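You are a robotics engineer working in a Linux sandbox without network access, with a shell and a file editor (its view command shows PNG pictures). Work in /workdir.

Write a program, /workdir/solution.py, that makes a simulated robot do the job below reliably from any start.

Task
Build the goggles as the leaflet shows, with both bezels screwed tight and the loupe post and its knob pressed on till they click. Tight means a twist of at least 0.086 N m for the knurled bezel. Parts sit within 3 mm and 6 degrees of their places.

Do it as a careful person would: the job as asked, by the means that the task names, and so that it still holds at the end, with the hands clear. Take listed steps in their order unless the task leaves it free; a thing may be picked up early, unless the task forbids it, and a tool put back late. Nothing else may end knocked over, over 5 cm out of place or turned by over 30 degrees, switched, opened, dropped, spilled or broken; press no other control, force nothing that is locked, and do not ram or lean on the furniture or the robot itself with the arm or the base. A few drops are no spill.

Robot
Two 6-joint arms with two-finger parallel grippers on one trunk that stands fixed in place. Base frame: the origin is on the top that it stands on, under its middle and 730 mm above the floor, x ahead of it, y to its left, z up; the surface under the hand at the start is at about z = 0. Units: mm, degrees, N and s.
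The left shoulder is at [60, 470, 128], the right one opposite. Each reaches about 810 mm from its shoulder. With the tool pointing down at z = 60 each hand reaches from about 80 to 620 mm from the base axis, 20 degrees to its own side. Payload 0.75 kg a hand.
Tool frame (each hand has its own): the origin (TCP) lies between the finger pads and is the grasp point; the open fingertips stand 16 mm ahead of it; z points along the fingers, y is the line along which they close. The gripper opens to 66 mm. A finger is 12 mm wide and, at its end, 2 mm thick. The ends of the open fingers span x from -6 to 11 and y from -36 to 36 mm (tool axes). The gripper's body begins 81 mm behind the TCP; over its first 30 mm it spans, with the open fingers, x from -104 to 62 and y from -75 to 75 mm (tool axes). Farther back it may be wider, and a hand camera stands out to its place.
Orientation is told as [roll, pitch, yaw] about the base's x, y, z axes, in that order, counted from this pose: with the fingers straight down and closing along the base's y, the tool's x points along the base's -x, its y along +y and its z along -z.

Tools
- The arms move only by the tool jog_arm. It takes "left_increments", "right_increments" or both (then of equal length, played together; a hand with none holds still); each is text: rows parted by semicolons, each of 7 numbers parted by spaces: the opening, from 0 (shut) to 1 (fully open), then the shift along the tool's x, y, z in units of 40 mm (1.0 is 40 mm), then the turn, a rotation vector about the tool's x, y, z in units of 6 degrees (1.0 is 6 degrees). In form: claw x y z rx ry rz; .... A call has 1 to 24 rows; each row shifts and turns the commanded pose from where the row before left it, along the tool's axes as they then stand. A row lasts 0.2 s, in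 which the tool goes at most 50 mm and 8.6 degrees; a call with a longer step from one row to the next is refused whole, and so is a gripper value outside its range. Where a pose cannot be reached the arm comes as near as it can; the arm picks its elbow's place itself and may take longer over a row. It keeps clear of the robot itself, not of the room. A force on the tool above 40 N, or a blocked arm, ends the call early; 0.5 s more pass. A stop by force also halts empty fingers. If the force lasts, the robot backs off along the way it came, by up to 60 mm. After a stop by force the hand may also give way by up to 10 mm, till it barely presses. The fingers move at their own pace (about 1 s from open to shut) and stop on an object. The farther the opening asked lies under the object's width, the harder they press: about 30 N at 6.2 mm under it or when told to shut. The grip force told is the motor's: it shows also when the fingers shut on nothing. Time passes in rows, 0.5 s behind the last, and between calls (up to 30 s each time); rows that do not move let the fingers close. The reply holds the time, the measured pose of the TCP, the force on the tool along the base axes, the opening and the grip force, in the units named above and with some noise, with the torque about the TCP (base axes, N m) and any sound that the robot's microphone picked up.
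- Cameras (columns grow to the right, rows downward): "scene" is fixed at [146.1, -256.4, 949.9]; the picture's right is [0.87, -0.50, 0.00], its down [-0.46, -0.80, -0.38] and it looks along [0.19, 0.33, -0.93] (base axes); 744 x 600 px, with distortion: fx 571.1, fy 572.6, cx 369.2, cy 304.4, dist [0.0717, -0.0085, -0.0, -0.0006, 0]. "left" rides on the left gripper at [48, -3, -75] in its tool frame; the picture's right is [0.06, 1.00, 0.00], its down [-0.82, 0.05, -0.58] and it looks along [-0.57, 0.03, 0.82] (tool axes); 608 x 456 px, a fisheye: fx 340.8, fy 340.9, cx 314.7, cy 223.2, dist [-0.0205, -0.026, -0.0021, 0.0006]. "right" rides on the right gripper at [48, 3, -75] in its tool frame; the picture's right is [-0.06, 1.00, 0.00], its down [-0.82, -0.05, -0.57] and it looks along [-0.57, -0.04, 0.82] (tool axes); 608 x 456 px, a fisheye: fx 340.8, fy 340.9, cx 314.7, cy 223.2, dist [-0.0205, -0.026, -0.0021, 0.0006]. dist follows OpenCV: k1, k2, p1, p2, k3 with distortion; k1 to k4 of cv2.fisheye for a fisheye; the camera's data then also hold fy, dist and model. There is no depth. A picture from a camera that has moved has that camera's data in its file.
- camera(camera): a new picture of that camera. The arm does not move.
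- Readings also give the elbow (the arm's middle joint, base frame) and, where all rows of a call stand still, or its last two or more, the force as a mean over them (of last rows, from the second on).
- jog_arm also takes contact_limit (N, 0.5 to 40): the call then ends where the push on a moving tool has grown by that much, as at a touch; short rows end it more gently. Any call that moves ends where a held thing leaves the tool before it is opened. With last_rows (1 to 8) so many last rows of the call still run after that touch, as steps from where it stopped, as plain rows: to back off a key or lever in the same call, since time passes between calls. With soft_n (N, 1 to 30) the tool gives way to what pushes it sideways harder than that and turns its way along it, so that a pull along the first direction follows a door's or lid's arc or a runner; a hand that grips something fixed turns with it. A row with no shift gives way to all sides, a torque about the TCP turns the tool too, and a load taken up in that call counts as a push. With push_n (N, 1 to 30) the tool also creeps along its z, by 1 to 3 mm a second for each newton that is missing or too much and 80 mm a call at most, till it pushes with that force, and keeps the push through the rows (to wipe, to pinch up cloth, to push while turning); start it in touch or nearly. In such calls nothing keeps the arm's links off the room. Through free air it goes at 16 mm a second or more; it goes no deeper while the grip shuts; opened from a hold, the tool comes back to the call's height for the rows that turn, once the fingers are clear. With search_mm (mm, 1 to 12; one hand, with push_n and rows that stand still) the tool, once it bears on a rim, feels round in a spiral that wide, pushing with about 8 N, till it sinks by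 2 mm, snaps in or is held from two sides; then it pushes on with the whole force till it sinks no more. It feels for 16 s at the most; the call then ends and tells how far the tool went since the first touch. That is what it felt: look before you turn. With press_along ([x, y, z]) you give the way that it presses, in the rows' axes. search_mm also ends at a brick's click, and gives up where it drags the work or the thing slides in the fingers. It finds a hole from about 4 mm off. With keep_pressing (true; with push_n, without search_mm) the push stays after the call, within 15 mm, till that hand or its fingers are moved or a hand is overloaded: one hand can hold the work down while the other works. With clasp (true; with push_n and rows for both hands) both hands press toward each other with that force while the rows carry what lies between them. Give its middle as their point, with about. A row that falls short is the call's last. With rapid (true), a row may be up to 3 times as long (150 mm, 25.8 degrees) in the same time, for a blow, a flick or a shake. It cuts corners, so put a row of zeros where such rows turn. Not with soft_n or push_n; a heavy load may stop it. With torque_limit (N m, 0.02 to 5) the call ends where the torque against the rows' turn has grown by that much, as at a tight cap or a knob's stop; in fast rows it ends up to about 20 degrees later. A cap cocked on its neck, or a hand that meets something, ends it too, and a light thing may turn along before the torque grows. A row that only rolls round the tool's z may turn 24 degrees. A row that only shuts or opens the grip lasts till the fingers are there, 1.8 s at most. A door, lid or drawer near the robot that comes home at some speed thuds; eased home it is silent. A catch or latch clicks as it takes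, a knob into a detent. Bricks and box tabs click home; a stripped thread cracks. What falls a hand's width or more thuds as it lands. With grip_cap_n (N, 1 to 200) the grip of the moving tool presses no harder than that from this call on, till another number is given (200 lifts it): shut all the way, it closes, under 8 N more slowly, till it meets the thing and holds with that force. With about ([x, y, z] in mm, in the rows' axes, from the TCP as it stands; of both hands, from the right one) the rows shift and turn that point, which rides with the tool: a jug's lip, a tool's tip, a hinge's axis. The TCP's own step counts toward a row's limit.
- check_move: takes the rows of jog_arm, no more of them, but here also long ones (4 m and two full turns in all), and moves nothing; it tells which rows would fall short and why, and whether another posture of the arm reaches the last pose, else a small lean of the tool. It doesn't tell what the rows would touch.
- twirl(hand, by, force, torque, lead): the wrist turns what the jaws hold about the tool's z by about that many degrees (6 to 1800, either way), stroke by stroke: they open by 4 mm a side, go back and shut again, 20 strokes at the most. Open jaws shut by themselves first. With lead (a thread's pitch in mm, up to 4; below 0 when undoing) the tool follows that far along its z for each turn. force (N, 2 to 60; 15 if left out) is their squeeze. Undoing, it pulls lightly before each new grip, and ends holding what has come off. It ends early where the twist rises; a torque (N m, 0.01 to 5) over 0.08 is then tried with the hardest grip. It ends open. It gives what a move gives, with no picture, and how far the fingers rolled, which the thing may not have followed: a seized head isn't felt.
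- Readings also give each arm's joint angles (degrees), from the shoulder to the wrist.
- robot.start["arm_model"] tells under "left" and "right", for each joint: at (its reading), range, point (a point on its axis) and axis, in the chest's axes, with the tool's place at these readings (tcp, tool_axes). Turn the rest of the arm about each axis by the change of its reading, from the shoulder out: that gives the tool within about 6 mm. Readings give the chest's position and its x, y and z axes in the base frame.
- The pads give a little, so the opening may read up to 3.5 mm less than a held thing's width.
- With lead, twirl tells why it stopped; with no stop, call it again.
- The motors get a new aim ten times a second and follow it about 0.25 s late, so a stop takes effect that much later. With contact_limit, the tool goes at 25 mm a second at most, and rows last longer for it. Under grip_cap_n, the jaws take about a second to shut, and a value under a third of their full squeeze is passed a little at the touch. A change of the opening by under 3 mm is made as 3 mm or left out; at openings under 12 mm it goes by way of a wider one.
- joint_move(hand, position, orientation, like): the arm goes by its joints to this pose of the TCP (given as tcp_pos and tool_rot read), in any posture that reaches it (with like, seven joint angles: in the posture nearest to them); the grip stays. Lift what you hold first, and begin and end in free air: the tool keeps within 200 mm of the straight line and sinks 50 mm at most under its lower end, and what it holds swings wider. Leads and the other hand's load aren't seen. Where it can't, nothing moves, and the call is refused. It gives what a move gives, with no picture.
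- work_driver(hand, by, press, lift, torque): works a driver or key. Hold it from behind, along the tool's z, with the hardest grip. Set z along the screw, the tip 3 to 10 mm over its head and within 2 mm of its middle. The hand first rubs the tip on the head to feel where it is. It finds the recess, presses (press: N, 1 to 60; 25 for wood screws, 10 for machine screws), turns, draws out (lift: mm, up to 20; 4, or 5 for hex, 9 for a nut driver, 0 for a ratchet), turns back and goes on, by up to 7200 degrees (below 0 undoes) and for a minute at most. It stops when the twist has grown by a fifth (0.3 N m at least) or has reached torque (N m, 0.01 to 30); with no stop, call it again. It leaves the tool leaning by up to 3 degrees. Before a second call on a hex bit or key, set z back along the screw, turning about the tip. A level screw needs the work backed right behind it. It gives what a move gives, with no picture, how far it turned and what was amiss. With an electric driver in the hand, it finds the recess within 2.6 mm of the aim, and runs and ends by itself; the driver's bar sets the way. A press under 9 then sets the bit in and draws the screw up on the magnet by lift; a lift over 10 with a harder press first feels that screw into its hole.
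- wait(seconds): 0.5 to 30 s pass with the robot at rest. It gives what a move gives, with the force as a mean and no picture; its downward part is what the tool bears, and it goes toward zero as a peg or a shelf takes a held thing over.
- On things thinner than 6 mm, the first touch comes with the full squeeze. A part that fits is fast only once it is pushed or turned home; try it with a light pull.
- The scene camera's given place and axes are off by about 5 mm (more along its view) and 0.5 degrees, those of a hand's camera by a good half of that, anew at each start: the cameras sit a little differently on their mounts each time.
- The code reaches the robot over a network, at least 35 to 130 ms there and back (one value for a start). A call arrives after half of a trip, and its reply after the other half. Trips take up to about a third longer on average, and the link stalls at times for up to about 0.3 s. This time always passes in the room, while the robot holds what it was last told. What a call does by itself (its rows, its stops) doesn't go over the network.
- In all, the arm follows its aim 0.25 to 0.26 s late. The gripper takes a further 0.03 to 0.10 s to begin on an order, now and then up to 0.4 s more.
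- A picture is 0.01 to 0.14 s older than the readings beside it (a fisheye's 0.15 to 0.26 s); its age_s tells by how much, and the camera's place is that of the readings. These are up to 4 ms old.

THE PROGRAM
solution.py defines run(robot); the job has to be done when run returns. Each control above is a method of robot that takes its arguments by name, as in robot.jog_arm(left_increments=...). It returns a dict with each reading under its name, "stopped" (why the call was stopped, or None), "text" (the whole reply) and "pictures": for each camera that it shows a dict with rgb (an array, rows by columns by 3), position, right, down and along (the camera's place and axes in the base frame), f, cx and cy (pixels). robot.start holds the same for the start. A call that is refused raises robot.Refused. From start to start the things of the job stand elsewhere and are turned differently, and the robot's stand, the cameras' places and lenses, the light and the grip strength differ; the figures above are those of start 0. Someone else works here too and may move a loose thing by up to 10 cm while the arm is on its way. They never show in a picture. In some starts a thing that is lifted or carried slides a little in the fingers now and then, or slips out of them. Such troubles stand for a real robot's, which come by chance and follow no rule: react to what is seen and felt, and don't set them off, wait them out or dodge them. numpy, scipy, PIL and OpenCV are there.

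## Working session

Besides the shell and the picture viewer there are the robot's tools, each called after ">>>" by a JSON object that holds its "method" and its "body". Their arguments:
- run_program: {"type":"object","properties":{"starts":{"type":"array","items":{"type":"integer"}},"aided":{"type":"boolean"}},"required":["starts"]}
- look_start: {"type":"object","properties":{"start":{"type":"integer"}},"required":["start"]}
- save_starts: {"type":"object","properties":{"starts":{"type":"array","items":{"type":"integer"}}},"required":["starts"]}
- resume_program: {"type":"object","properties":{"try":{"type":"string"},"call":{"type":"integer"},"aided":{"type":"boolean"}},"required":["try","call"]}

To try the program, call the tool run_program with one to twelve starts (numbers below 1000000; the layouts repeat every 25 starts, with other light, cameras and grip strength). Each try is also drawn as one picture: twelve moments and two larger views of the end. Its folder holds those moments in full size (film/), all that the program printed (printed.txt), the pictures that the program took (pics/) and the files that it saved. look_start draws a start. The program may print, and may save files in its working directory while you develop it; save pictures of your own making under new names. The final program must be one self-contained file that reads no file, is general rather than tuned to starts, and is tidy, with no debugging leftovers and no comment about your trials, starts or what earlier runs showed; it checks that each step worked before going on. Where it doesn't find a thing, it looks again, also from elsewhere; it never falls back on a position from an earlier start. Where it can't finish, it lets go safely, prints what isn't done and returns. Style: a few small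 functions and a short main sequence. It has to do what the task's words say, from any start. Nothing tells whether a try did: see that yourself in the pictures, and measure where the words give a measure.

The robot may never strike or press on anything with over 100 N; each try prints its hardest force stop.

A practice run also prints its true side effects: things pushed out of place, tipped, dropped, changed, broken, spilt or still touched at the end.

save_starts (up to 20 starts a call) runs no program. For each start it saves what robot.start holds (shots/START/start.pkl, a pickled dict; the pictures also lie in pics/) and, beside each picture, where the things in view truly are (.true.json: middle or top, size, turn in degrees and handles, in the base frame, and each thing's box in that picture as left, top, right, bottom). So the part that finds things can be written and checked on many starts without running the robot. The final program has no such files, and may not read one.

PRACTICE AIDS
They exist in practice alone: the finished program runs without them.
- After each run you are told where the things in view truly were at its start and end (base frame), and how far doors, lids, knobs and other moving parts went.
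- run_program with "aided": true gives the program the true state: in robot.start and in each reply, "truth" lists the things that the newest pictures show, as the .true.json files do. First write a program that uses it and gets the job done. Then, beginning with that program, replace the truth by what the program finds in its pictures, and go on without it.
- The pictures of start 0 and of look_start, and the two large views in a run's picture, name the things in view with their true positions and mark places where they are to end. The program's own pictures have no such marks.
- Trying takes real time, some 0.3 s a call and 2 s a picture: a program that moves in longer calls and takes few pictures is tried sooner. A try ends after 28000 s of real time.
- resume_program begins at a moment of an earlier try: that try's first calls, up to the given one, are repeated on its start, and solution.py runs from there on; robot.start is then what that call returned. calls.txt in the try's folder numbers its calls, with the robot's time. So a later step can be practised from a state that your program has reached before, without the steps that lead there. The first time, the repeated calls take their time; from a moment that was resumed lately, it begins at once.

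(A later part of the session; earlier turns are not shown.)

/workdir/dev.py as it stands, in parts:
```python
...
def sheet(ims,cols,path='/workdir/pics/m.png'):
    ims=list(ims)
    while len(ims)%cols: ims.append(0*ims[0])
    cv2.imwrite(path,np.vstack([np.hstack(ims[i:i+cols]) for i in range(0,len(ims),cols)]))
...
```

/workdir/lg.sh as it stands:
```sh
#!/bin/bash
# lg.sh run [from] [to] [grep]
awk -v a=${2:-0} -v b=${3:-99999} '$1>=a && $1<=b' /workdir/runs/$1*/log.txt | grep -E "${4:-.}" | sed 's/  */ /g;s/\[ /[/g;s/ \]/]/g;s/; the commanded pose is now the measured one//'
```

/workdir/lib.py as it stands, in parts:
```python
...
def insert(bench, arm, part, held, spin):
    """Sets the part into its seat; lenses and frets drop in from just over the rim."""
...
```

```bash
cd /workdir; ./lg.sh 030_start13 | grep -v "see frame" | head -190 | cut -c1-170
```

```text
50 survey frame [330 10 9] green l [354 -167 19] orange [422 219 19] cog fre [419 -112 19] cross f [357 264 19] left be [225 236 9] right b [202 -129 8] loupe p [445 -37 
50 [0.4 -0.29 0.03 0.53 -3.39 0.63] [-1.48 -0.08 0.2 3.76 -0.25 -1.82]
50 == 5 right bezel t=133
50 plan right bezel ('right', 'tilt 0', 'yaws 154 60') 0s
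50 plan right bezel ('right', 'tilt 0', 'yaws 154 60') 0s
56 see right bezel 0.73 moved [-0.29 0.81 0.51 -0.01 1.29 -0.] own [0.02 -0.02 -0.02 -0.14 -0.09]
58 settle 1 [0. 0.59 1.27] ang [0.1 -0.21 -0.11] F 2.6
60 see right bezel 0.7 moved [0.05 -0.01 0.1 0.1 -0.33 -0.09] own [0.02 -0.02 0.07 0.06 -0.22]
62 settle 1 [-0.03 0.5 1.05] ang [-0.08 -0.25 -0.] F 2.0
66 inhand 0.61 w 58.0 [0.31 0.73 0.11 0.03 -0.35 -0.] at [0.29 -0.03 16.72]
71 inhand 0.62 w 58.0 [-0.11 0. -0.38 0.25 0.19 -0.01] at [0.19 0.01 17.09]
72 settle 0 [0.36 0.05 0.55] ang [-0. 0.37 -0.03] F 2.1
74 inhand 0.62 w 58.0 [0.04 -0.04 0.14 0.02 -0.08 -0.01] at [0.24 0.03 16.96]
74 settle 0 [0.22 -0.07 2.19] ang [0.05 0.31 -0.06] F 1.7
75 push 3 went [-0.14 0.52 -11.] F 8.4
76 push 3 went [0. 0. 0.] F 3.9
86 INSPECT right bezel 0.72 [0.23 3.24 0.44 0.] [0.01 0.23 3.24 0.43 0.13]
95 settle 1 [-1.86 -0.39 4.81] ang [-2.96 1.12 1.77] F 1.3
96 push 7 went [3.13 -1.98 -6.67] F 5.2
97 push 7 went [0.24 -0.23 0.03] F 9.3
101 settle 1 [-0.96 0.29 -1.8] ang [0. 0.07 -0.25] F 0.4
107 settle 5 [-0.88 -0.43 -1.34] ang [-0.29 -0.22 0.01] F -0.3
108 roll 200 went 199.54 Mz 0.02 0.05 w 57.7 F 0.8
109 stroke False
112 settle 3 [-0.08 -0.11 -1.27] ang [-0.53 -0.14 0.48] F -1.3
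113 roll 200 went 199.67 Mz 0.02 0.0 w 57.7 F -1.1
114 stroke False
117 settle 3 [-0.26 -0.43 -1.83] ang [-0.74 -0.36 0.88] F -1.5
118 roll 200 went 199.7 Mz 0.04 0.05 w 58.5 F 0.3
119 stroke False
121 settle 2 [-0.17 0.39 1.27] ang [-0.74 -0.36 0.83] F -0.9
122 ! right stopped in row 13 (right hand): the torque grew by the amount asked None []
122 roll 200 went 121.56 Mz 0.0 -0.14 w 58.2 F 5.1
126 roll 3 went 2.09 Mz 0.05 0.09 w 57.7 F -0.3
127 stroke False
127 settle 0 [-0.14 0.26 -0.65] ang [-0.71 -0.28 2.06] F 0.7
128 ! right stopped in row 4 (right hand): the torque grew by the amount asked None []
128 roll 200 went 8.27 Mz 0.01 -0.1 w 58.0 F 5.3
132 roll 3 went 1.7 Mz 0.03 0.13 w 57.5 F 4.0
133 stroke False
135 settle 2 [0.55 -0.69 -0.16] ang [-0.79 -0.2 3.45] F 0.1
136 ! right stopped in row 4 (right hand): the torque grew by the amount asked None []
136 roll 200 went 18.95 Mz 0.0 -0.13 w 57.7 F 1.0
140 roll 3 went 0.91 Mz -0.03 0.3 w 57.2 F 4.9
141 stroke True
152 INSPECT right bezel 0.72 [0.25 0.14 0.56 0.] [-0.01 0.25 0.14 0.55 0.09]
152 DONE right bezel
152 == 6 loupe post t=495
152 plan loupe post ('right', 'tilt 7', 'yaws 48 58') 0s
152 plan loupe post ('right', 'tilt 7', 'yaws 48 58') 0s
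158 see loupe post 0.62 moved [0.01 -0.25 -0.13 -0.07 -0.05 -0.] own [-0.18 -0.31 1.66 -0.08 -0.42]
159 settle 0 [-0.34 0.73 3.38] ang [0.01 0.11 -0.14] F -0.3
161 see loupe post 0.59 moved [-0.18 -0.22 0.12 -0.02 -0.03 0.03] own [-0.37 -0.2 1.22 0.1 -0.4]
168 settle 6 [0.64 -0.03 -0.14] ang [-0.1 -0.29 0.1] F -0.6
172 inhand 0.7 w 4.4 [-0.22 -0.4 0.76 0.47 -0.3 0.] at [3.91 0.02 15.11]
177 inhand 0.65 w 4.4 [-0.13 -0.02 0.21 0.33 -0.16 0.] at [3.99 0.1 14.89]
178 settle 0 [-0.35 -0.07 1.73] ang [-0.03 0.01 -0.09] F 2.0
180 inhand 0.58 w 4.4 [0.06 0.01 -0.25 -0.35 0.17 -0.] at [3.97 0.07 15.14]
190 settle 10 [0.11 -0.2 -0.03] ang [0.27 0.49 0.26] F -1.1
191 push 3 went [1.2 1.53 -2.5] F 1.6
192 push 3 went [-0.11 0.01 -0.2] F 2.3
199 inhand 0.61 w 4.7 [-0.37 -0.36 0.56 -1.37 1.32 0.] at [4.41 0.1 14.52]
200 settle 0 [0.2 -0.44 3.28] ang [0.03 -0.05 0.09] F -0.6
202 inhand 0.63 w 4.7 [0.22 0.21 -0.48 -0.36 0.27 0.] at [4.18 0.08 15.04]
209 settle 7 [0.12 -0.24 0.99] ang [0.02 -0.02 0.06] F -2.6
210 push 3 went [1.86 3.23 -2.08] F 4.7
211 push 3 went [0.01 -0.11 0.] F 3.4
218 inhand 0.57 w 4.7 [-0.68 -0.78 1.36 -0.17 0.21 -0.] at [4.99 0.06 13.54]
219 settle 0 [-0.33 0.24 0.48] ang [-0.12 0.03 0.02] F 1.2
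221 inhand 0.6 w 4.7 [0.31 0.4 -0.81 -0.4 0.41 -0.] at [4.62 0.1 14.42]
228 settle 7 [0.34 0.27 -0.23] ang [-0.23 0.89 -0.09] F -0.8
229 push 3 went [2.35 2.29 -0.21] F 3.3
236 inhand 0.65 w 4.7 [0.11 0.01 -0.27 -1.45 1.12 -0.] at [4.58 0.02 14.7]
238 settle 1 [0.55 -0.02 1.01] ang [0.07 -0.07 -0.05] F -0.8
240 inhand 0.6 w 4.7 [0.03 0.03 0.04 0.08 -0.11 0.] at [4.53 0.02 14.67]
247 settle 7 [0.18 0.01 -0.02] ang [0.11 -0.52 -0.16] F -1.1
248 push 3 went [0.05 0.6 -1.99] F 3.6
249 push 3 went [0.36 0.47 -0.28] F 2.3
257 inhand 0.64 w 4.7 [-0.5 -0.49 0.07 -5.14 4.66 0.] at [4.6 0.06 14.96]
261 settle 3 [-0.65 0.36 -0.52] ang [-0.09 -0.27 0.1] F -1.5
264 TROUBLE lib.Trouble: it does not go in
270 plan loupe post ('right', 'tilt 7', 'yaws 48 58') 0s
270 plan loupe post ('right', 'tilt 7', 'yaws 48 58') 0s
276 see loupe post 0.63 moved [-0.04 0.26 0.09 -0.06 -0.03 0.05] own [-0.15 -0.3 1.29 -0.21 -0.32]
279 settle 2 [0.09 -0.51 2.71] ang [-0.14 -0.34 0.18] F -0.1
281 see loupe post 0.58 moved [-0.08 0.03 0.1 0.01 0.01 0.05] own [-0.21 -0.02 0.83 0.24 -0.12]
282 settle 0 [0.12 -0.06 0.38] ang [-0.11 0.07 0.29] F 1.3
286 inhand 0.65 w 4.7 [-0.21 -0.03 0.13 0.34 0.13 0.] at [4.37 0.05 16.11]
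291 inhand 0.62 w 4.7 [-0.16 -0.15 0.37 0.27 -0.35 0.] at [4.55 0.07 15.71]
292 settle 0 [-0.35 -0.27 -0.07] ang [-0.2 0.31 -0.] F -0.2
294 inhand 0.58 w 4.7 [0.05 0.02 -0.14 -0.21 0.01 0.] at [4.51 0.04 15.86]
294 settle 0 [0.07 -0.09 0.99] ang [0.08 0.38 0.05] F 1.5
295 push 3 went [0.39 0.34 -13.4] F 12.2
296 push 3 went [-0.1 0. 0.2] F 6.0
297 push 6 went [0. -0. -0.1] F 6.6
298 push 9 went [0.11 -0.01 0.] F 9.3
299 push 12 went [0.13 0.78 -0.2] F 13.2
300 ! right None snap []
300 push 15 went [0.78 0.64 -1.] F 17.6
301 push 15 went [0.01 -0.01 0.] F 15.4
311 INSPECT loupe post 0.65 [0.34 0.2 0.15 0.] [-0.01 0.34 0.2 -0.14 -0.05]
311 DONE loupe post
311 == 7 large loupe t=820
311 plan large loupe ('left', 'tilt 7', 'yaws -59 -49') 0s
311 plan large loupe ('left', 'tilt 7', 'yaws -59 -49') 0s
318 see large loupe 0.77 moved [0.82 0.93 -0.09 -0.02 -0.12 -0.22] own [-0.03 -0.06 0.07 -0.11 0.58]
319 settle 0 [-0.66 -0.37 1.59] ang [-0.07 0.04 -0.14] F 1.4
321 see large loupe 0.72 moved [-0.21 -0.01 0.06 0.01 0.04 -0.04] own [-0.16 -0.03 0.9 0.03 0.85]
323 settle 1 [-0.4 -0.08 0.1] ang [-0.05 0.07 -0.19] F 2.5
327 inhand 0.69 w 12.5 [0.05 -0.54 -0.07 0.08 1.69 -0.16] at [3.66 0. 14.99]
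332 inhand 0.67 w 12.5 [0.07 0.02 -0. 0.29 -0.65 -0.18] at [3.59 0.01 15.01]
333 settle 0 [-0.06 0.33 -0.13] ang [0.01 0.2 -0.12] F -0.7
335 inhand 0.7 w 12.5 [-0.15 0.03 0.13 0.49 0.96 0.39] at [3.71 0.07 14.86]
353 settle 18 [-0.2 -0.08 -1.15] ang [-0.53 1.34 -0.15] F -0.5
354 push 3 went [0.63 0.76 -16.8] F 1.0
355 push 3 went [-0.5 0.57 -17.64] F 5.1
356 push 3 went [0.1 0. -0.06] F 10.6
366 INSPECT large loupe 0.66 [0.3 1.88 1.71 -0.19] [-0.03 0.3 1.88 -0. -1.71]
366 DONE large loupe
366 == 8 small loupe t=930
366 plan small loupe ('right', 'tilt 0', 'yaws 159 32') 0s
366 plan small loupe ('right', 'tilt 0', 'yaws 159 32') 0s
373 see small loupe 0.74 moved [-0.44 0.7 0.18 0.02 0.01 -0.08] own [-0.33 -0.03 -0.09 0.21 1.05]
377 settle 3 [-0.18 -0.02 0.88] ang [-0.35 -0.21 -0.13] F -0.7
379 see small loupe 0.71 moved [-0.12 0.13 0.1 0.01 0.09 0.] own [-0.17 0.02 0.19 0.22 1.12]
381 settle 1 [-0.7 -0.34 0.82] ang [-0.15 -0.06 -0.09] F 1.3
385 inhand 0.64 w 12.5 [-0.38 -0.14 -0.38 0.59 0.97 -0.02] at [3.9 -0.06 15.41]
391 inhand 0.61 w 12.5 [-0.07 -0.09 -0.14 0.21 0.25 0.23] at [3.85 0.04 15.55]
392 settle 0 [-0.4 0.47 0.94] ang [0.08 -0.11 0.04] F 1.9
394 inhand 0.58 w 12.5 [0.04 -0.02 0.03 0.14 -0.04 -0.05] at [3.89 0.05 15.53]
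408 settle 14 [-0.34 0.41 -0.84] ang [0.32 0.33 0.35] F -1.8
409 push 3 went [0.55 0.26 -11.9] F 1.8
410 push 3 went [0.03 -0.03 -7.41] F 1.9
411 push 3 went [0.53 0.08 -3.69] F 9.6
412 push 3 went [-0.41 0. -0.31] F 3.6
422 INSPECT small loupe 0.64 [0.45 0.87 1.3 0.39] [-0.12 -0.43 0.87 -0.05 -1.3]
422 DONE small loupe
422 == 9 knob t=1056
422 plan knob ('left', 'tilt 7', 'yaws -11 -61') 0s
422 plan knob ('left', 'tilt 7', 'yaws -11 -61') 0s
429 see knob 0.51 moved [0.71 0.52 0.13 -0.02 0.03 0.35] own [-0.27 0.1 1.02 0.09 0.06]
431 settle 1 [-0.58 0.12 -1.71] ang [-0.08 0.05 0.1] F 2.1
433 see knob 0.51 moved [-0.2 -0.1 0.07 0.01 -0.02 -0.23] own [-0.35 0.02 0.74 0.2 -0.51]
434 settle 0 [0.23 0.17 0.97] ang [0.03 -0.1 -0.16] F 2.4
438 inhand 0.42 w 14.8 [-1.38 0.56 3.11 -2.04 -5.4 -0.05] at [5.3 -0.02 13.16]
444 inhand 0.4 w 14.8 [-0.97 0.24 2.52 -1.37 -5.73 -0.01] at [6.23 0.05 10.62]
449 settle 4 [-0.61 -2.69 5.33] ang [0.45 -0.67 0.54] F 15.0
449 TROUBLE lib.Trouble: the left hand meets something
455 LOCATE knob
506 found [505.15 163.6 8.85] 0.09 5
506 plan knob ('left', 'tilt 7', 'yaws -12 -61') 0s
506 plan knob ('left', 'tilt 7', 'yaws -12 -61') 0s
511 see knob 0.5 moved [2.06 0.31 0.26 -0.02 0.1 0.31] own [-0.19 0.12 0.84 0.18 -0.05]
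512 settle 0 [-0.45 -0.63 1.62] ang [0.01 0.04 0.11] F 1.8
514 see knob 0.47 moved [0.01 -0.06 0.1 -0.01 -0.02 -0.2] own [-0.24 0.13 1.12 -0.26 -0.64]
517 settle 2 [-0.76 -0.28 -1.07] ang [-0.1 0.28 -0.] F 2.2
521 inhand 0.46 w 14.6 [-0.09 0.51 1.65 -0.37 0.81 0.] at [3.87 -0.03 13.48]
526 inhand 0.44 w 14.6 [-0.7 0.08 1.54 -2.47 -11.53 -0.] at [4.37 -0.07 11.85]
531 inhand 0.5 w 14.6 [-0.82 0.25 1.53 -1.4 -5.28 -0.01] at [4.52 0.07 11.85]
544 settle 12 [0.55 0.21 2.28] ang [0.44 -0.92 -0.14] F 15.6
544 TROUBLE lib.Trouble: the left hand meets something
550 LOCATE knob
601 found [506.18 162.8 8.94] 0.09 5
601 plan knob ('left', 'tilt 7', 'yaws -12 -61') 0s
601 plan knob ('left', 'tilt 7', 'yaws -12 -61') 0s
606 see knob 0.48 moved [1.45 -0.03 0.13 -0.02 0.09 0.01] own [-0.17 0.06 0.57 -0.01 -0.2]
608 settle 1 [-0.07 -0.59 0.53] ang [-0.19 -0.1 -0.02] F 0.7
610 see knob 0.5 moved [0.07 0.08 0.08 0.03 0.02 0.28] own [0.04 0.15 0.6 0.71 0.48]
611 settle 0 [0.59 -0.37 1.46] ang [0.23 0.17 -0.08] F 2.5
615 inhand 0.43 w 14.6 [-0.66 -0.08 0.94 0.62 -0.01 -0.03] at [5.41 -0.06 16.26]
620 inhand 0.43 w 14.6 [1.1 -0.27 -1.91 -0.79 -6.07 0.02] at [4.51 -0.07 18.29]
625 inhand 0.42 w 14.6 [0. 0.04 0.43 -1.3 -6.46 0.] at [5.36 -0.03 15.84]
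636 settle 10 [-0.02 -0.22 1.15] ang [0.25 -0.15 0.16] F 9.6
639 TROUBLE lib.Trouble: the left arm cannot reach there
645 plan knob ('left', 'tilt 7', 'yaws -12 -61') 0s
645 plan knob ('left', 'tilt 7', 'yaws -12 -61') 0s
651 see knob 0.49 moved [0.79 -0.33 0.03 -0. 0.01 0.29] own [-0.03 -0.01 0.1 -0.08 0.21]
653 settle 1 [0.9 0.24 0.68] ang [-0.18 -0.13 -0.14] F 1.0
655 see knob 0.46 moved [-0.14 0.08 0.14 0. 0.01 0.34] own [-0.32 0.25 0.86 0.09 0.08]
656 settle 0 [0.4 -0.08 1.38] ang [-0.13 0.08 -0.02] F 0.8
660 inhand 0.44 w 14.6 [-0.74 0.45 1.95 -1.07 -1.6 -0.] at [5.04 0.18 14.05]
665 inhand 0.41 w 14.6 [-1.04 -0.08 2.2 -2.11 -10.33 0.] at [5.84 -0.08 11.77]
670 inhand 0.45 w 14.6 [-1.01 -0.09 2.11 -2.43 -10.19 -0.01] at [5.83 -0.08 11.86]
677 settle 6 [-0.33 -1.95 4.24] ang [0.5 -0.64 -0.01] F 16.3
677 TROUBLE lib.Trouble: the left hand meets something
683 LOCATE knob
734 found [506.09 160.69 8.88] 0.1 6
734 plan knob ('left', 'tilt 7', 'yaws -12 -61') 0s
734 plan knob ('left', 'tilt 7', 'yaws -12 -61') 0s
739 see knob 0.49 moved [1.2 0.09 0.16 -0.06 0.08 -0.1] own [-0.07 0.01 0.3 -0.14 -0.25]
```

```bash
cd /workdir; ./lg.sh 030_start13 176 300 "see frame|push"; sed -i 's#runs/\$1\*/log#runs/$1/log#' lg.sh; ./lg.sh 030_start1 150 | cut -c1-150; cat > cs.py <<'E'
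import sys,glob,cv2
sys.path.insert(0,'/workdir')
from dev import sheet
d=sys.argv[1];F=[f for p in sys.argv[2:] for f in sorted(glob.glob('/workdir/runs/%s/c%s*.jpg'%(d,p if '*' in p or '[' in p else p.zfill(4))))]
sheet([cv2.imread(f) for f in F],3 if len(F)>4 else 2)
E
python cs.py 030_start13 180 433 438 444 521 526 531 335 '0366*sits'
```

```text
177 see frame 0.71 moved [-0.13 -0.26 0.07 0.07 0.02 0.] own [-0.01 -0.03 0.14 -0.02 0.13]
180 see frame 0.69 moved [0.09 0.09 0.01 0.02 0.03 0.06] own [0.1 0.12 0.05 0.1 0.2]
191 push 3 went [1.2 1.53 -2.5] F 1.6
192 push 3 went [-0.11 0.01 -0.2] F 2.3
199 see frame 0.72 moved [0.2 0.2 -0.03 -0.02 -0.04 0.13] own [-0.01 -0.03 0.09 -0.03 0.11]
202 see frame 0.67 moved [-0.07 0.02 0.11 0.01 0.02 0.01] own [-0.03 -0.06 0.45 0.07 0.11]
210 push 3 went [1.86 3.23 -2.08] F 4.7
211 push 3 went [0.01 -0.11 0.] F 3.4
218 see frame 0.68 moved [-0.04 -0.11 -0.04 -0. -0.01 0.04] own [-0.02 -0.06 0.26 0.01 0.15]
221 see frame 0.67 moved [-0.11 0.05 -0.02 0.02 0.03 0.01] own [-0.13 0.11 -0.12 0.14 0.18]
229 push 3 went [2.35 2.29 -0.21] F 3.3
236 see frame 0.69 moved [0.04 0.08 0.03 -0.02 -0.03 -0.07] own [-0.02 -0.07 0.27 0.02 0.12]
240 see frame 0.65 moved [-0.07 -0.02 -0.01 0. 0.02 0.03] own [-0.07 -0. -0.06 0.03 0.1]
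248 push 3 went [0.05 0.6 -1.99] F 3.6
249 push 3 went [0.36 0.47 -0.28] F 2.3
291 see frame 0.72 moved [0. -0.01 0. -0.01 -0.02 0.02] own [-0.02 -0.04 0.21 0.02 0.14]
294 see frame 0.69 moved [0.01 0.02 -0. 0.01 0.02 0.06] own [0.02 0.03 -0.01 0.07 0.1]
295 push 3 went [0.39 0.34 -13.4] F 12.2
296 push 3 went [-0.1 0. 0.2] F 6.0
297 push 6 went [0. -0. -0.1] F 6.6
298 push 9 went [0.11 -0.01 0.] F 9.3
299 push 12 went [0.13 0.78 -0.2] F 13.2
300 push 15 went [0.78 0.64 -1.] F 17.6
150 see frame 0.62 moved [1.38 0.66 -0.1 -0.02 -0.02 0.7] own [0.03 0.04 -0.34 0.12 -0.02]
150 see frame 0.71 moved [0.06 -0.13 0.08 -0.03 -0. 0.] own [0.07 -0.26 0.52 -0.25 -0.06]
150 INSPECT right bezel 0.73 [0.21 0.13 0.96 0.] [-0.04 0.21 0.13 0.94 0.17]
150 DONE right bezel
150 == 6 loupe post t=429
150 plan loupe post ('right', 'tilt 7', 'yaws 48 61') 0s
150 plan loupe post ('right', 'tilt 7', 'yaws 48 61') 0s
156 see loupe post 0.64 moved [-0.19 -0.23 0.13 -0.02 0.02 0.01] own [-0.07 -0.1 0.88 -0.14 -0.23]
162 settle 5 [-0.88 -0.25 0.97] ang [-0.01 0.13 -0.1] F -1.8
164 see loupe post 0.6 moved [0.03 -0.04 0.14 -0.01 0. 0.01] own [-0.07 0.06 1.07 0.1 -0.16]
172 settle 7 [0.59 -0.12 0.47] ang [0.06 0.43 0.12] F -1.7
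176 inhand 0.7 w 4.4 [0.28 -0.14 0.66 0.07 -0.41 -0.] at [5.36 0.05 16.68]
181 inhand 0.63 w 4.4 [-0.18 -0.21 0.49 0.3 -0.22 -0.] at [5.58 0.04 16.16]
181 see frame 0.72 moved [0. -0.18 -0.06 0.06 0.02 0.11] own [-0.06 0.18 -0.38 0.27 0.16]
190 settle 8 [0.27 0.26 -0.06] ang [0.21 0.57 0.09] F -0.5
192 inhand 0.63 w 4.4 [-0.19 -0.14 0.43 0.24 -0.19 -0.] at [5.76 0.09 15.71]
192 see frame 0.67 moved [-0.04 0.12 -0.01 0.03 -0.01 -0.05] own [-0.02 0.16 -0.01 0.12 -0.05]
192 settle 0 [0.26 0.23 2.41] ang [0.2 0.29 0.05] F -0.1
193 push 3 went [1.4 2.19 -2.34] F 3.4
194 push 3 went [-0. 0.1 -0.] F 5.1
201 inhand 0.64 w 4.4 [-0.09 -0.11 -0.26 -1.93 1.78 -0.] at [5.93 0.08 15.95]
201 see frame 0.72 moved [0.05 0.27 0.08 -0.04 -0. 0.03] own [-0.03 0.08 -0.14 0.17 0.1]
203 settle 1 [0.61 -0.38 1.14] ang [-0.14 -0.04 -0.11] F -1.3
205 inhand 0.67 w 4.4 [-0.21 -0.19 0.62 0.47 -0.43 -0.] at [6.12 0.1 15.3]
205 see frame 0.67 moved [0.05 -0.19 -0.02 0.01 0.01 -0.] own [0.01 -0.15 -0.11 0.1 0.09]
213 settle 8 [-0.33 0.12 0.54] ang [-0.08 -1.17 -0.02] F -2.3
214 push 3 went [2.38 3.48 -0.48] F 5.5
221 inhand 0.65 w 4.4 [-0.05 -0.08 -0.23 -1.19 1.14 -0.] at [6.25 0.08 15.52]
221 see frame 0.72 moved [0.14 -0.47 0.05 -0.04 -0.03 -0.11] own [-0.01 0.01 -0.03 0.02 0.02]
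224 settle 2 [0.31 -0.34 1.27] ang [0.37 -0.01 0.16] F -1.4
226 inhand 0.66 w 4.4 [0.09 0.11 -0.19 -0.12 0.06 -0.] at [6.14 0.09 15.73]
226 see frame 0.66 moved [-0.03 0.1 -0.04 0.02 0.01 0.04] own [-0.06 0.18 -0.16 0.11 0.09]
231 settle 5 [-0.35 0.02 0.27] ang [0.33 -0.18 0.] F -0.5
232 push 3 went [-0.18 0.16 -8.89] F 1.3
233 push 3 went [0.51 0.68 -2.71] F 4.3
234 push 3 went [-0.1 -0.2 0.08] F 4.9
235 push 6 went [0.2 0.29 -0.15] F 6.3
236 push 9 went [0.2 0.4 -0.18] F 9.0
237 push 12 went [0.5 0.49 -0.14] F 14.2
238 ! right None snap []
238 push 15 went [0.1 0.09 -1.25] F 16.4
239 push 15 went [0.1 0.2 -0.08] F 16.8
249 see frame 0.71 moved [0.56 1.14 0.06 -0.02 0. 0.54] own [-0.03 -0. 0.05 -0.01 0.11]
249 see frame 0.71 moved [0.3 0.03 -0.02 0.02 -0.01 0.13] own [0.36 0.14 -0.17 0.16 -0.02]
249 INSPECT loupe post 0.6 [0.36 0.43 0.19 0.] [-0.21 0.29 0.43 -0.17 -0.09]
249 DONE loupe post
249 == 7 large loupe t=621
249 plan large loupe ('left', 'tilt 7', 'yaws -58 -46') 0s
249 plan large loupe ('left', 'tilt 7', 'yaws -58 -46') 0s
256 see large loupe 0.69 moved [0.1 0.06 -0.23 -0.06 -0.06 -0.06] own [-0.03 -0.04 0.24 0.42 0.48]
263 settle 6 [-0.14 1.14 -0.39] ang [0.07 0.78 -0.05] F -0.8
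265 see large loupe 0.64 moved [0. -0.08 0.07 0.02 0.04 0.1] own [0.16 -0.18 0.89 0.33 0.81]
268 settle 2 [-0.29 0.16 1.03] ang [0.02 0.12 0.03] F 0.9
272 inhand 0.61 w 12.6 [-0.02 -0.57 0.37 -0.67 2.3 -0.34] at [3.86 -0.14 15.77]
277 inhand 0.64 w 12.6 [-0.03 0.1 0.19 0.69 -0.48 0.05] at [3.85 -0.04 15.59]
277 see frame 0.62 moved [0.37 -0.1 0.13 -0. -0.05 -0.] own [-0.13 0.07 0.99 -0.06 -0.3]
281 settle 3 [-0.24 -0.36 -0.08] ang [0.16 -0.22 -0.43] F 0.9
283 inhand 0.66 w 12.6 [-0.05 0.08 0.07 0.04 0.09 0.13] at [3.86 0.05 15.51]
283 see frame 0.6 moved [0.03 -0.02 0.05 0.03 0. -0.1] own [-0.05 -0.02 0.33 0.26 0.06]
289 settle 6 [0.07 0.12 2.43] ang [0.23 -0.38 -0.26] F -2.1
290 push 3 went [1.44 -0.86 -5.15] F 1.5
291 push 3 went [0.17 0.66 -13.79] F 2.4
292 push 3 went [0.33 -0.18 -4.29] F 3.5
293 push 3 went [-0.18 0.21 -2.89] F 3.7
294 push 3 went [0.11 -0.29 -2.6] F 3.9
295 push 3 went [0.01 0.11 -2.3] F 3.5
296 push 3 went [-0.19 0.11 -1.6] F 3.6
297 push 3 went [0.01 -0.09 -2.1] F 4.2
307 see frame 0.61 moved [0.01 -2.13 -0.21 -0.1 0.07 3.06] own [0.02 -0.21 -0.3 -0.42 0.1]
307 see frame 0.67 moved [-0.1 -0.05 0.09 -0.04 -0. -0.02] own [0.05 -0.09 0.53 -0.36 0.01]
307 INSPECT large loupe 0.56 [0.65 3.41 3.66 -1.2] [-0.48 0.43 3.41 2.1 -3.]
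318 see frame 0.67 moved [-0.2 0.44 -0.05 0.11 -0.02 -0.11] own [-0.02 0.03 -0.06 0.04 0.06]
318 see frame 0.64 moved [0.03 -0.06 0.06 -0.04 -0. -0.02] own [0.03 -0.14 0.45 -0.37 -0.1]
318 INSPECT large loupe 0.48 [0.64 3.92 2.47 -0.29] [-0.49 0.41 3.92 2.25 -1.02]
328 see frame 0.68 moved [-0.21 0.1 -0.13 0.03 0. -0.01] own [-0.02 0.09 -0.34 0.04 0.08]
328 see frame 0.64 moved [0.2 -0.16 0. -0.05 0. 0.02] own [0.25 -0.32 0.11 -0.41 -0.06]
328 INSPECT large loupe 0.5 [0.66 3.72 2.18 -0.21] [-0.51 0.42 3.72 2.12 -0.51]
338 see frame 0.64 moved [0.04 -0.22 0.08 0.07 -0.01 0.03] own [-0.03 0.07 -0.13 0.09 0.08]
338 see frame 0.65 moved [0.01 0.12 -0.02 -0.04 0. 0.02] own [-0.02 0.04 0.07 -0.27 -0.04]
338 INSPECT large loupe 0.49 [0.65 4.06 2.74 -0.39] [-0.54 0.36 4.06 2.41 -1.32]
348 see frame 0.66 moved [0.02 0.1 0.04 0.03 -0.02 -0.01] own [-0. 0.01 0.01 0.03 -0.02]
348 see frame 0.64 moved [0.14 0.1 0. -0.02 -0.01 -0.02] own [0.12 0.07 0.15 -0.19 -0.11]
348 INSPECT large loupe 0.48 [0.65 3.38 3.29 -0.33] [-0.43 0.49 3.38 2.66 -1.93]
358 see frame 0.65 moved [-0.33 -0.04 0.04 0.01 0.03 0.02] own [-0.01 -0.05 0.18 -0.06 0.05]
358 see frame 0.65 moved [0.17 0.04 0.04 -0.04 -0.01 0.01] own [0.16 0.02 0.37 -0.33 -0.12]
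358 INSPECT large loupe 0.46 [0.64 4.25 2.52 -0.3] [-0.53 0.36 4.25 2.17 -1.29]
358 FAILED large loupe
360 END t=856
```

View /workdir/pics/m.png

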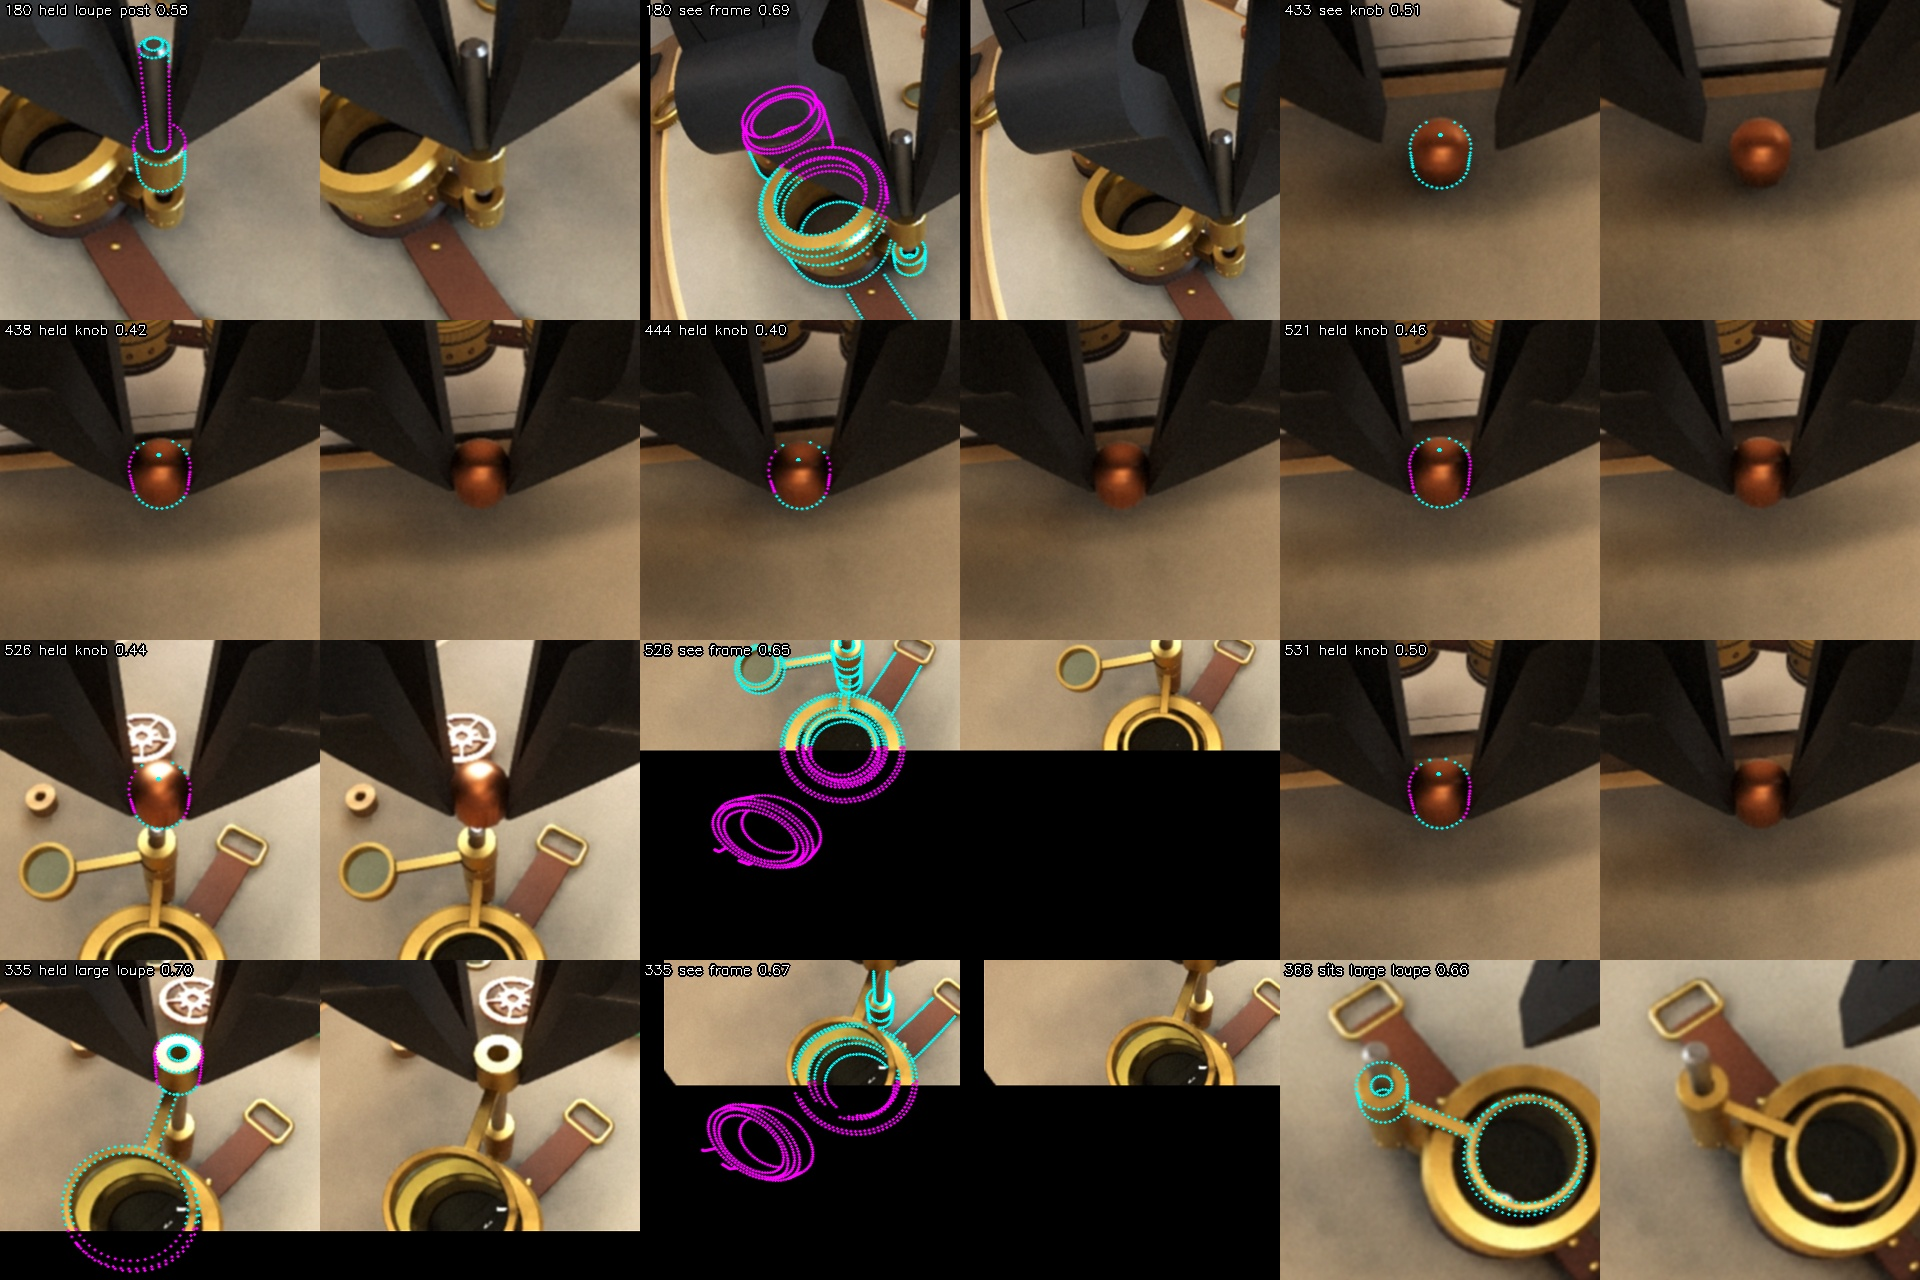

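```bash
cd /workdir; ls; wc -l src/*.py lib.py; cat build.sh; cat devrun.py; cat lg.sh; cat cs.py
```

```text
__pycache__
acts.py
boot.py
build.sh
cand.pkl
cand.py
collect.py
cs.py
dev.py
devrun.py
errfit.py
fing.py
fing2.py
fitkit.py
fitkit2.py
fitkit3.py
geo.py
harness.py
kin.py
last.sh
leaf.py
lg.sh
lib.py
mont.py
mv.py
p.out
pics
plan_old.py
plot.py
poses0.pkl
poses1.pkl
poses2.pkl
prof.py
runs
shots
show_true.py
solution.py
src
start0
state
t.py
t2.py
t3.py
t4.py
t5.py
t6.py
vis0.py
vis1.py
    58 src/10_geometry.py
   119 src/20_shapes.py
   192 src/30_vision.py
   121 src/40_world.py
   169 src/50_arm.py
    55 src/60_parts.py
   196 src/65_bench.py
    61 src/70_plan.py
   135 src/75_handle.py
   141 src/80_finish.py
    52 src/90_main.py
  1319 lib.py
  2618 total
#!/bin/bash
cd /workdir; python - <<'P'
import glob
open('lib.py','w').write('\n\n\n'.join(open(f).read().strip('\n') for f in sorted(glob.glob('src/*.py')))+'\n')
P
"""dev: runs lib.run with logging, crops and saved states"""
from dev import *
import re,traceback,copy
LOG=open('log.txt','a');SH=[];REC=[];G={}
def say(*a): print(G['r'].n,*[np.round(x,2) if isinstance(x,(float,np.floating)) else x for x in a],file=LOG,flush=True)
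def show(v,items,text,half=45,at=(0,0,0)):
    C=v.camera();it=[(i[0],inv(C)@i[1],*i[2:]) for i in items];c=place(it[0][1],np.array(at,float))
    cv2.imwrite('c%04d_%s.jpg'%(v.n,text.split()[0]),np.hstack([label(overlay(v,it,c,half,320),'%d %s'%(v.n,text)),overlay(v,[],c,half,320)]))
def patch(owner,name):
    old=getattr(owner,name)
    def deco(f): setattr(owner,name,lambda *a,**k:f(old,*a,**k))
    return deco
@patch(lib,'track')
def _(old,*a,**k):
    G['track']=o=old(*a,**k);G['args']=a;return o
@patch(Arm,'look')
def _(old,a):
    v=old(a);v.n=G['r'].n;return v
@patch(Arm,'take')
def _(old,a,reply):
    old(a,reply);a.reply={k:v for k,v in reply.items() if k.startswith(a.hand+'_')}
    if reply.get('stopped') or reply.get('heard') or 'reach' in reply.get('text',''): say('  !',a.hand,reply.get('stopped'),reply.get('heard'),[l for l in reply['text'].split('\n') if 'reach' in l])
def rec(kind,part,v,T,s): REC.append(dict(kind=kind,name=part.name,n=v.n,hand=v.arm.hand,mount=v.arm.mount,camera=v.camera(),width=v.width,seen=inv(v.camera())@T,score=s,sits={p.name:p.sits for p in G['b'].parts},held=G.get('held')))
@patch(Bench,'see')
def _(old,b,v,part,cover=None,afresh=True):
    was=part.mark.pose
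    try: T=old(b,v,part,cover,afresh)
    finally:
        F,s=G['track'];show(v,[(part.shape,F,cover)],'see %s %.2f'%(part.name,s),90 if part is b.frame else 45,(0,39,25) if part is b.frame else np.multiply(part.grip,.6))
        if not part.mark: say(' LOST',part.name,s)
    say(' see',part.name,s,'moved',gap(was,T),'own',gap(T,F)[:5]);rec('see',part,v,T,s);return T
@patch(lib,'in_hand')
def _(old,v,part,held):
    try: H=old(v,part,held)
    finally: s=G['track'][1]
    g=pose(part.grip);say(' inhand',s,'w',v.width,gap(held@g,H@g),'at',place(H,part.grip));T=v.arm.tool(v.joints)@H
    show(v,[(part.shape,T)],'held %s %.2f'%(part.name,s),45,np.multiply(part.grip,.6));rec('held',part,v,T,s);G['held']=(part.name,v.n,inv(v.camera())@T);return H
@patch(Arm,'settle')
def _(old,a,goal,P,*tol):
    n=G['r'].n
    try: old(a,goal,P,*tol)
    finally: say('  settle',G['r'].n-n,place(a.now(),P)-place(goal,P),'ang',gap(goal,a.now())[3:],'F',a.load)
@patch(Arm,'push')
def _(old,a,force,*r,**k):
    z=a.now()[:3,3];old(a,force,*r,**k);say('  push',force,'went',a.now()[:3,3]-z,'F',a.load)
@patch(lib,'plan')
def _(old,b,part,goal):
    t=time.time();w=old(b,part,goal)
    say(' plan',part.name,w and (w[0].hand,'tilt %.0f'%(180-lean(w[1])),'yaws %.0f %.0f'%(wrap(heading(part.mark.pose@w[1])+180),wrap(heading(goal@w[2]@w[1])+180))),'%.0fs'%(time.time()-t));return w
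@patch(lib,'inspect')
def _(old,b,part,arm=None):
    old(b,part,arm);T,s=G['track'];say(' INSPECT',part.name,s,np.array(part.miss()),gap(part.seat@pose(part.grip),part.sits@pose(part.grip))[:5])
    for v,_ in G['args'][0]:
        S=T@inv(pose(part.grip));show(v,[(part.shape,S)],'sits %s %.2f'%(part.name,s),45,np.multiply(part.grip,.6));rec('sits',part,v,S,s)
@patch(lib,'pinch')
def _(old,b,*a):
    say(' PINCH',*a);return old(b,*a)
@patch(lib,'stroke')
def _(old,a):
    o=old(a);say('  stroke',o);return o
@patch(Arm,'roll')
def _(old,a,angle,*r,**k):
    j,t=a.joints[5],a.twist;old(a,angle,*r,**k)
    if a.opening==0: say('  roll',angle,'went',a.joints[5]-j,'Mz',t,a.twist,'w',a.width,'F',a.load)
@patch(Bench,'locate')
def _(old,b,part):
    say(' LOCATE',part.name);old(b,part);say('  found',part.mark.pose[:3,3],lean(part.mark.pose),len(part.mark.sightings))
@patch(Bench,'survey')
def _(old,b):
    old(b);say('survey',*['%s %s'%(p.name[:7],p.mark and np.rint(p.mark.pose[:3,3]).astype(int)) for p in (b.frame,*b.parts)]);say(*[a.errors[6:12] for a in b.arms])
@patch(lib,'clear_hands')
def _(old,b):
    say('TROUBLE',traceback.format_exc().strip().split('\n')[-1]);old(b)
def start_no(): return int(re.search(r'start(\d+)',os.getcwd()).group(1))
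@patch(lib,'persist')
def _(old,b,part,*a):
    G['b']=b;k=b.parts.index(part)
    if k<G.get('first',0) and not G.get('again') or k>G.get('last',99): return True
    G['again']=True;r=G['r']
    for arm in b.arms: arm.robot=None
    pickle.dump((b,r.n),open('state%d.pkl'%k,'wb'))
    for arm in b.arms: arm.robot=r
    say('==',k,part.name,'t=%.0f'%(time.time()-G['t0']));o=old(b,part,*a);say('DONE' if o else 'FAILED',part.name);return o
def run(robot,resume=None,first=0,last=99):
    G.update(t0=time.time(),first=first,last=last)
    if resume:
        b,n=pickle.load(open('/workdir/runs/%s/state%d.pkl'%(resume,first),'rb'));G['r']=r=Rec(robot,n)
        fresh=leaflet()
        for p,q in zip(b.parts,fresh): p.shape,p.tints,p.seat,p.entry,p.grip,p.width=q.shape,q.tints,q.seat,q.entry,q.grip,q.width
        b.frame.shape=b.built()
        for a in b.arms: a.robot=r
        b.survey=lambda:delattr(b,'survey');lib.Bench=lambda robot:b
    else: G['r']=r=Rec(robot)
    n0=r.n
    try: lib.run(r)
    finally:
        lib.Bench=Bench;say('END t=%.0f'%(time.time()-G['t0']));pickle.dump((REC,{n0+i+1:x[2]['pictures'][x[1]['camera']] for i,x in enumerate(r.log) if x[0]=='camera'}),open('rec.pkl','wb'))
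        pickle.dump([(k,kw,{a:b for a,b in x.items() if a!='pictures'}) for k,kw,x in r.log],open('moves.pkl','wb'))
#!/bin/bash
# lg.sh run [from] [to] [grep]
awk -v a=${2:-0} -v b=${3:-99999} '$1>=a && $1<=b' /workdir/runs/$1/log.txt | grep -E "${4:-.}" | sed 's/  */ /g;s/\[ /[/g;s/ \]/]/g;s/; the commanded pose is now the measured one//'
import sys,glob,cv2
sys.path.insert(0,'/workdir')
from dev import sheet
d=sys.argv[1];F=[f for p in sys.argv[2:] for f in sorted(glob.glob('/workdir/runs/%s/c%s*.jpg'%(d,p if '*' in p or '[' in p else p.zfill(4))))]
sheet([cv2.imread(f) for f in F],3 if len(F)>4 else 2)
```

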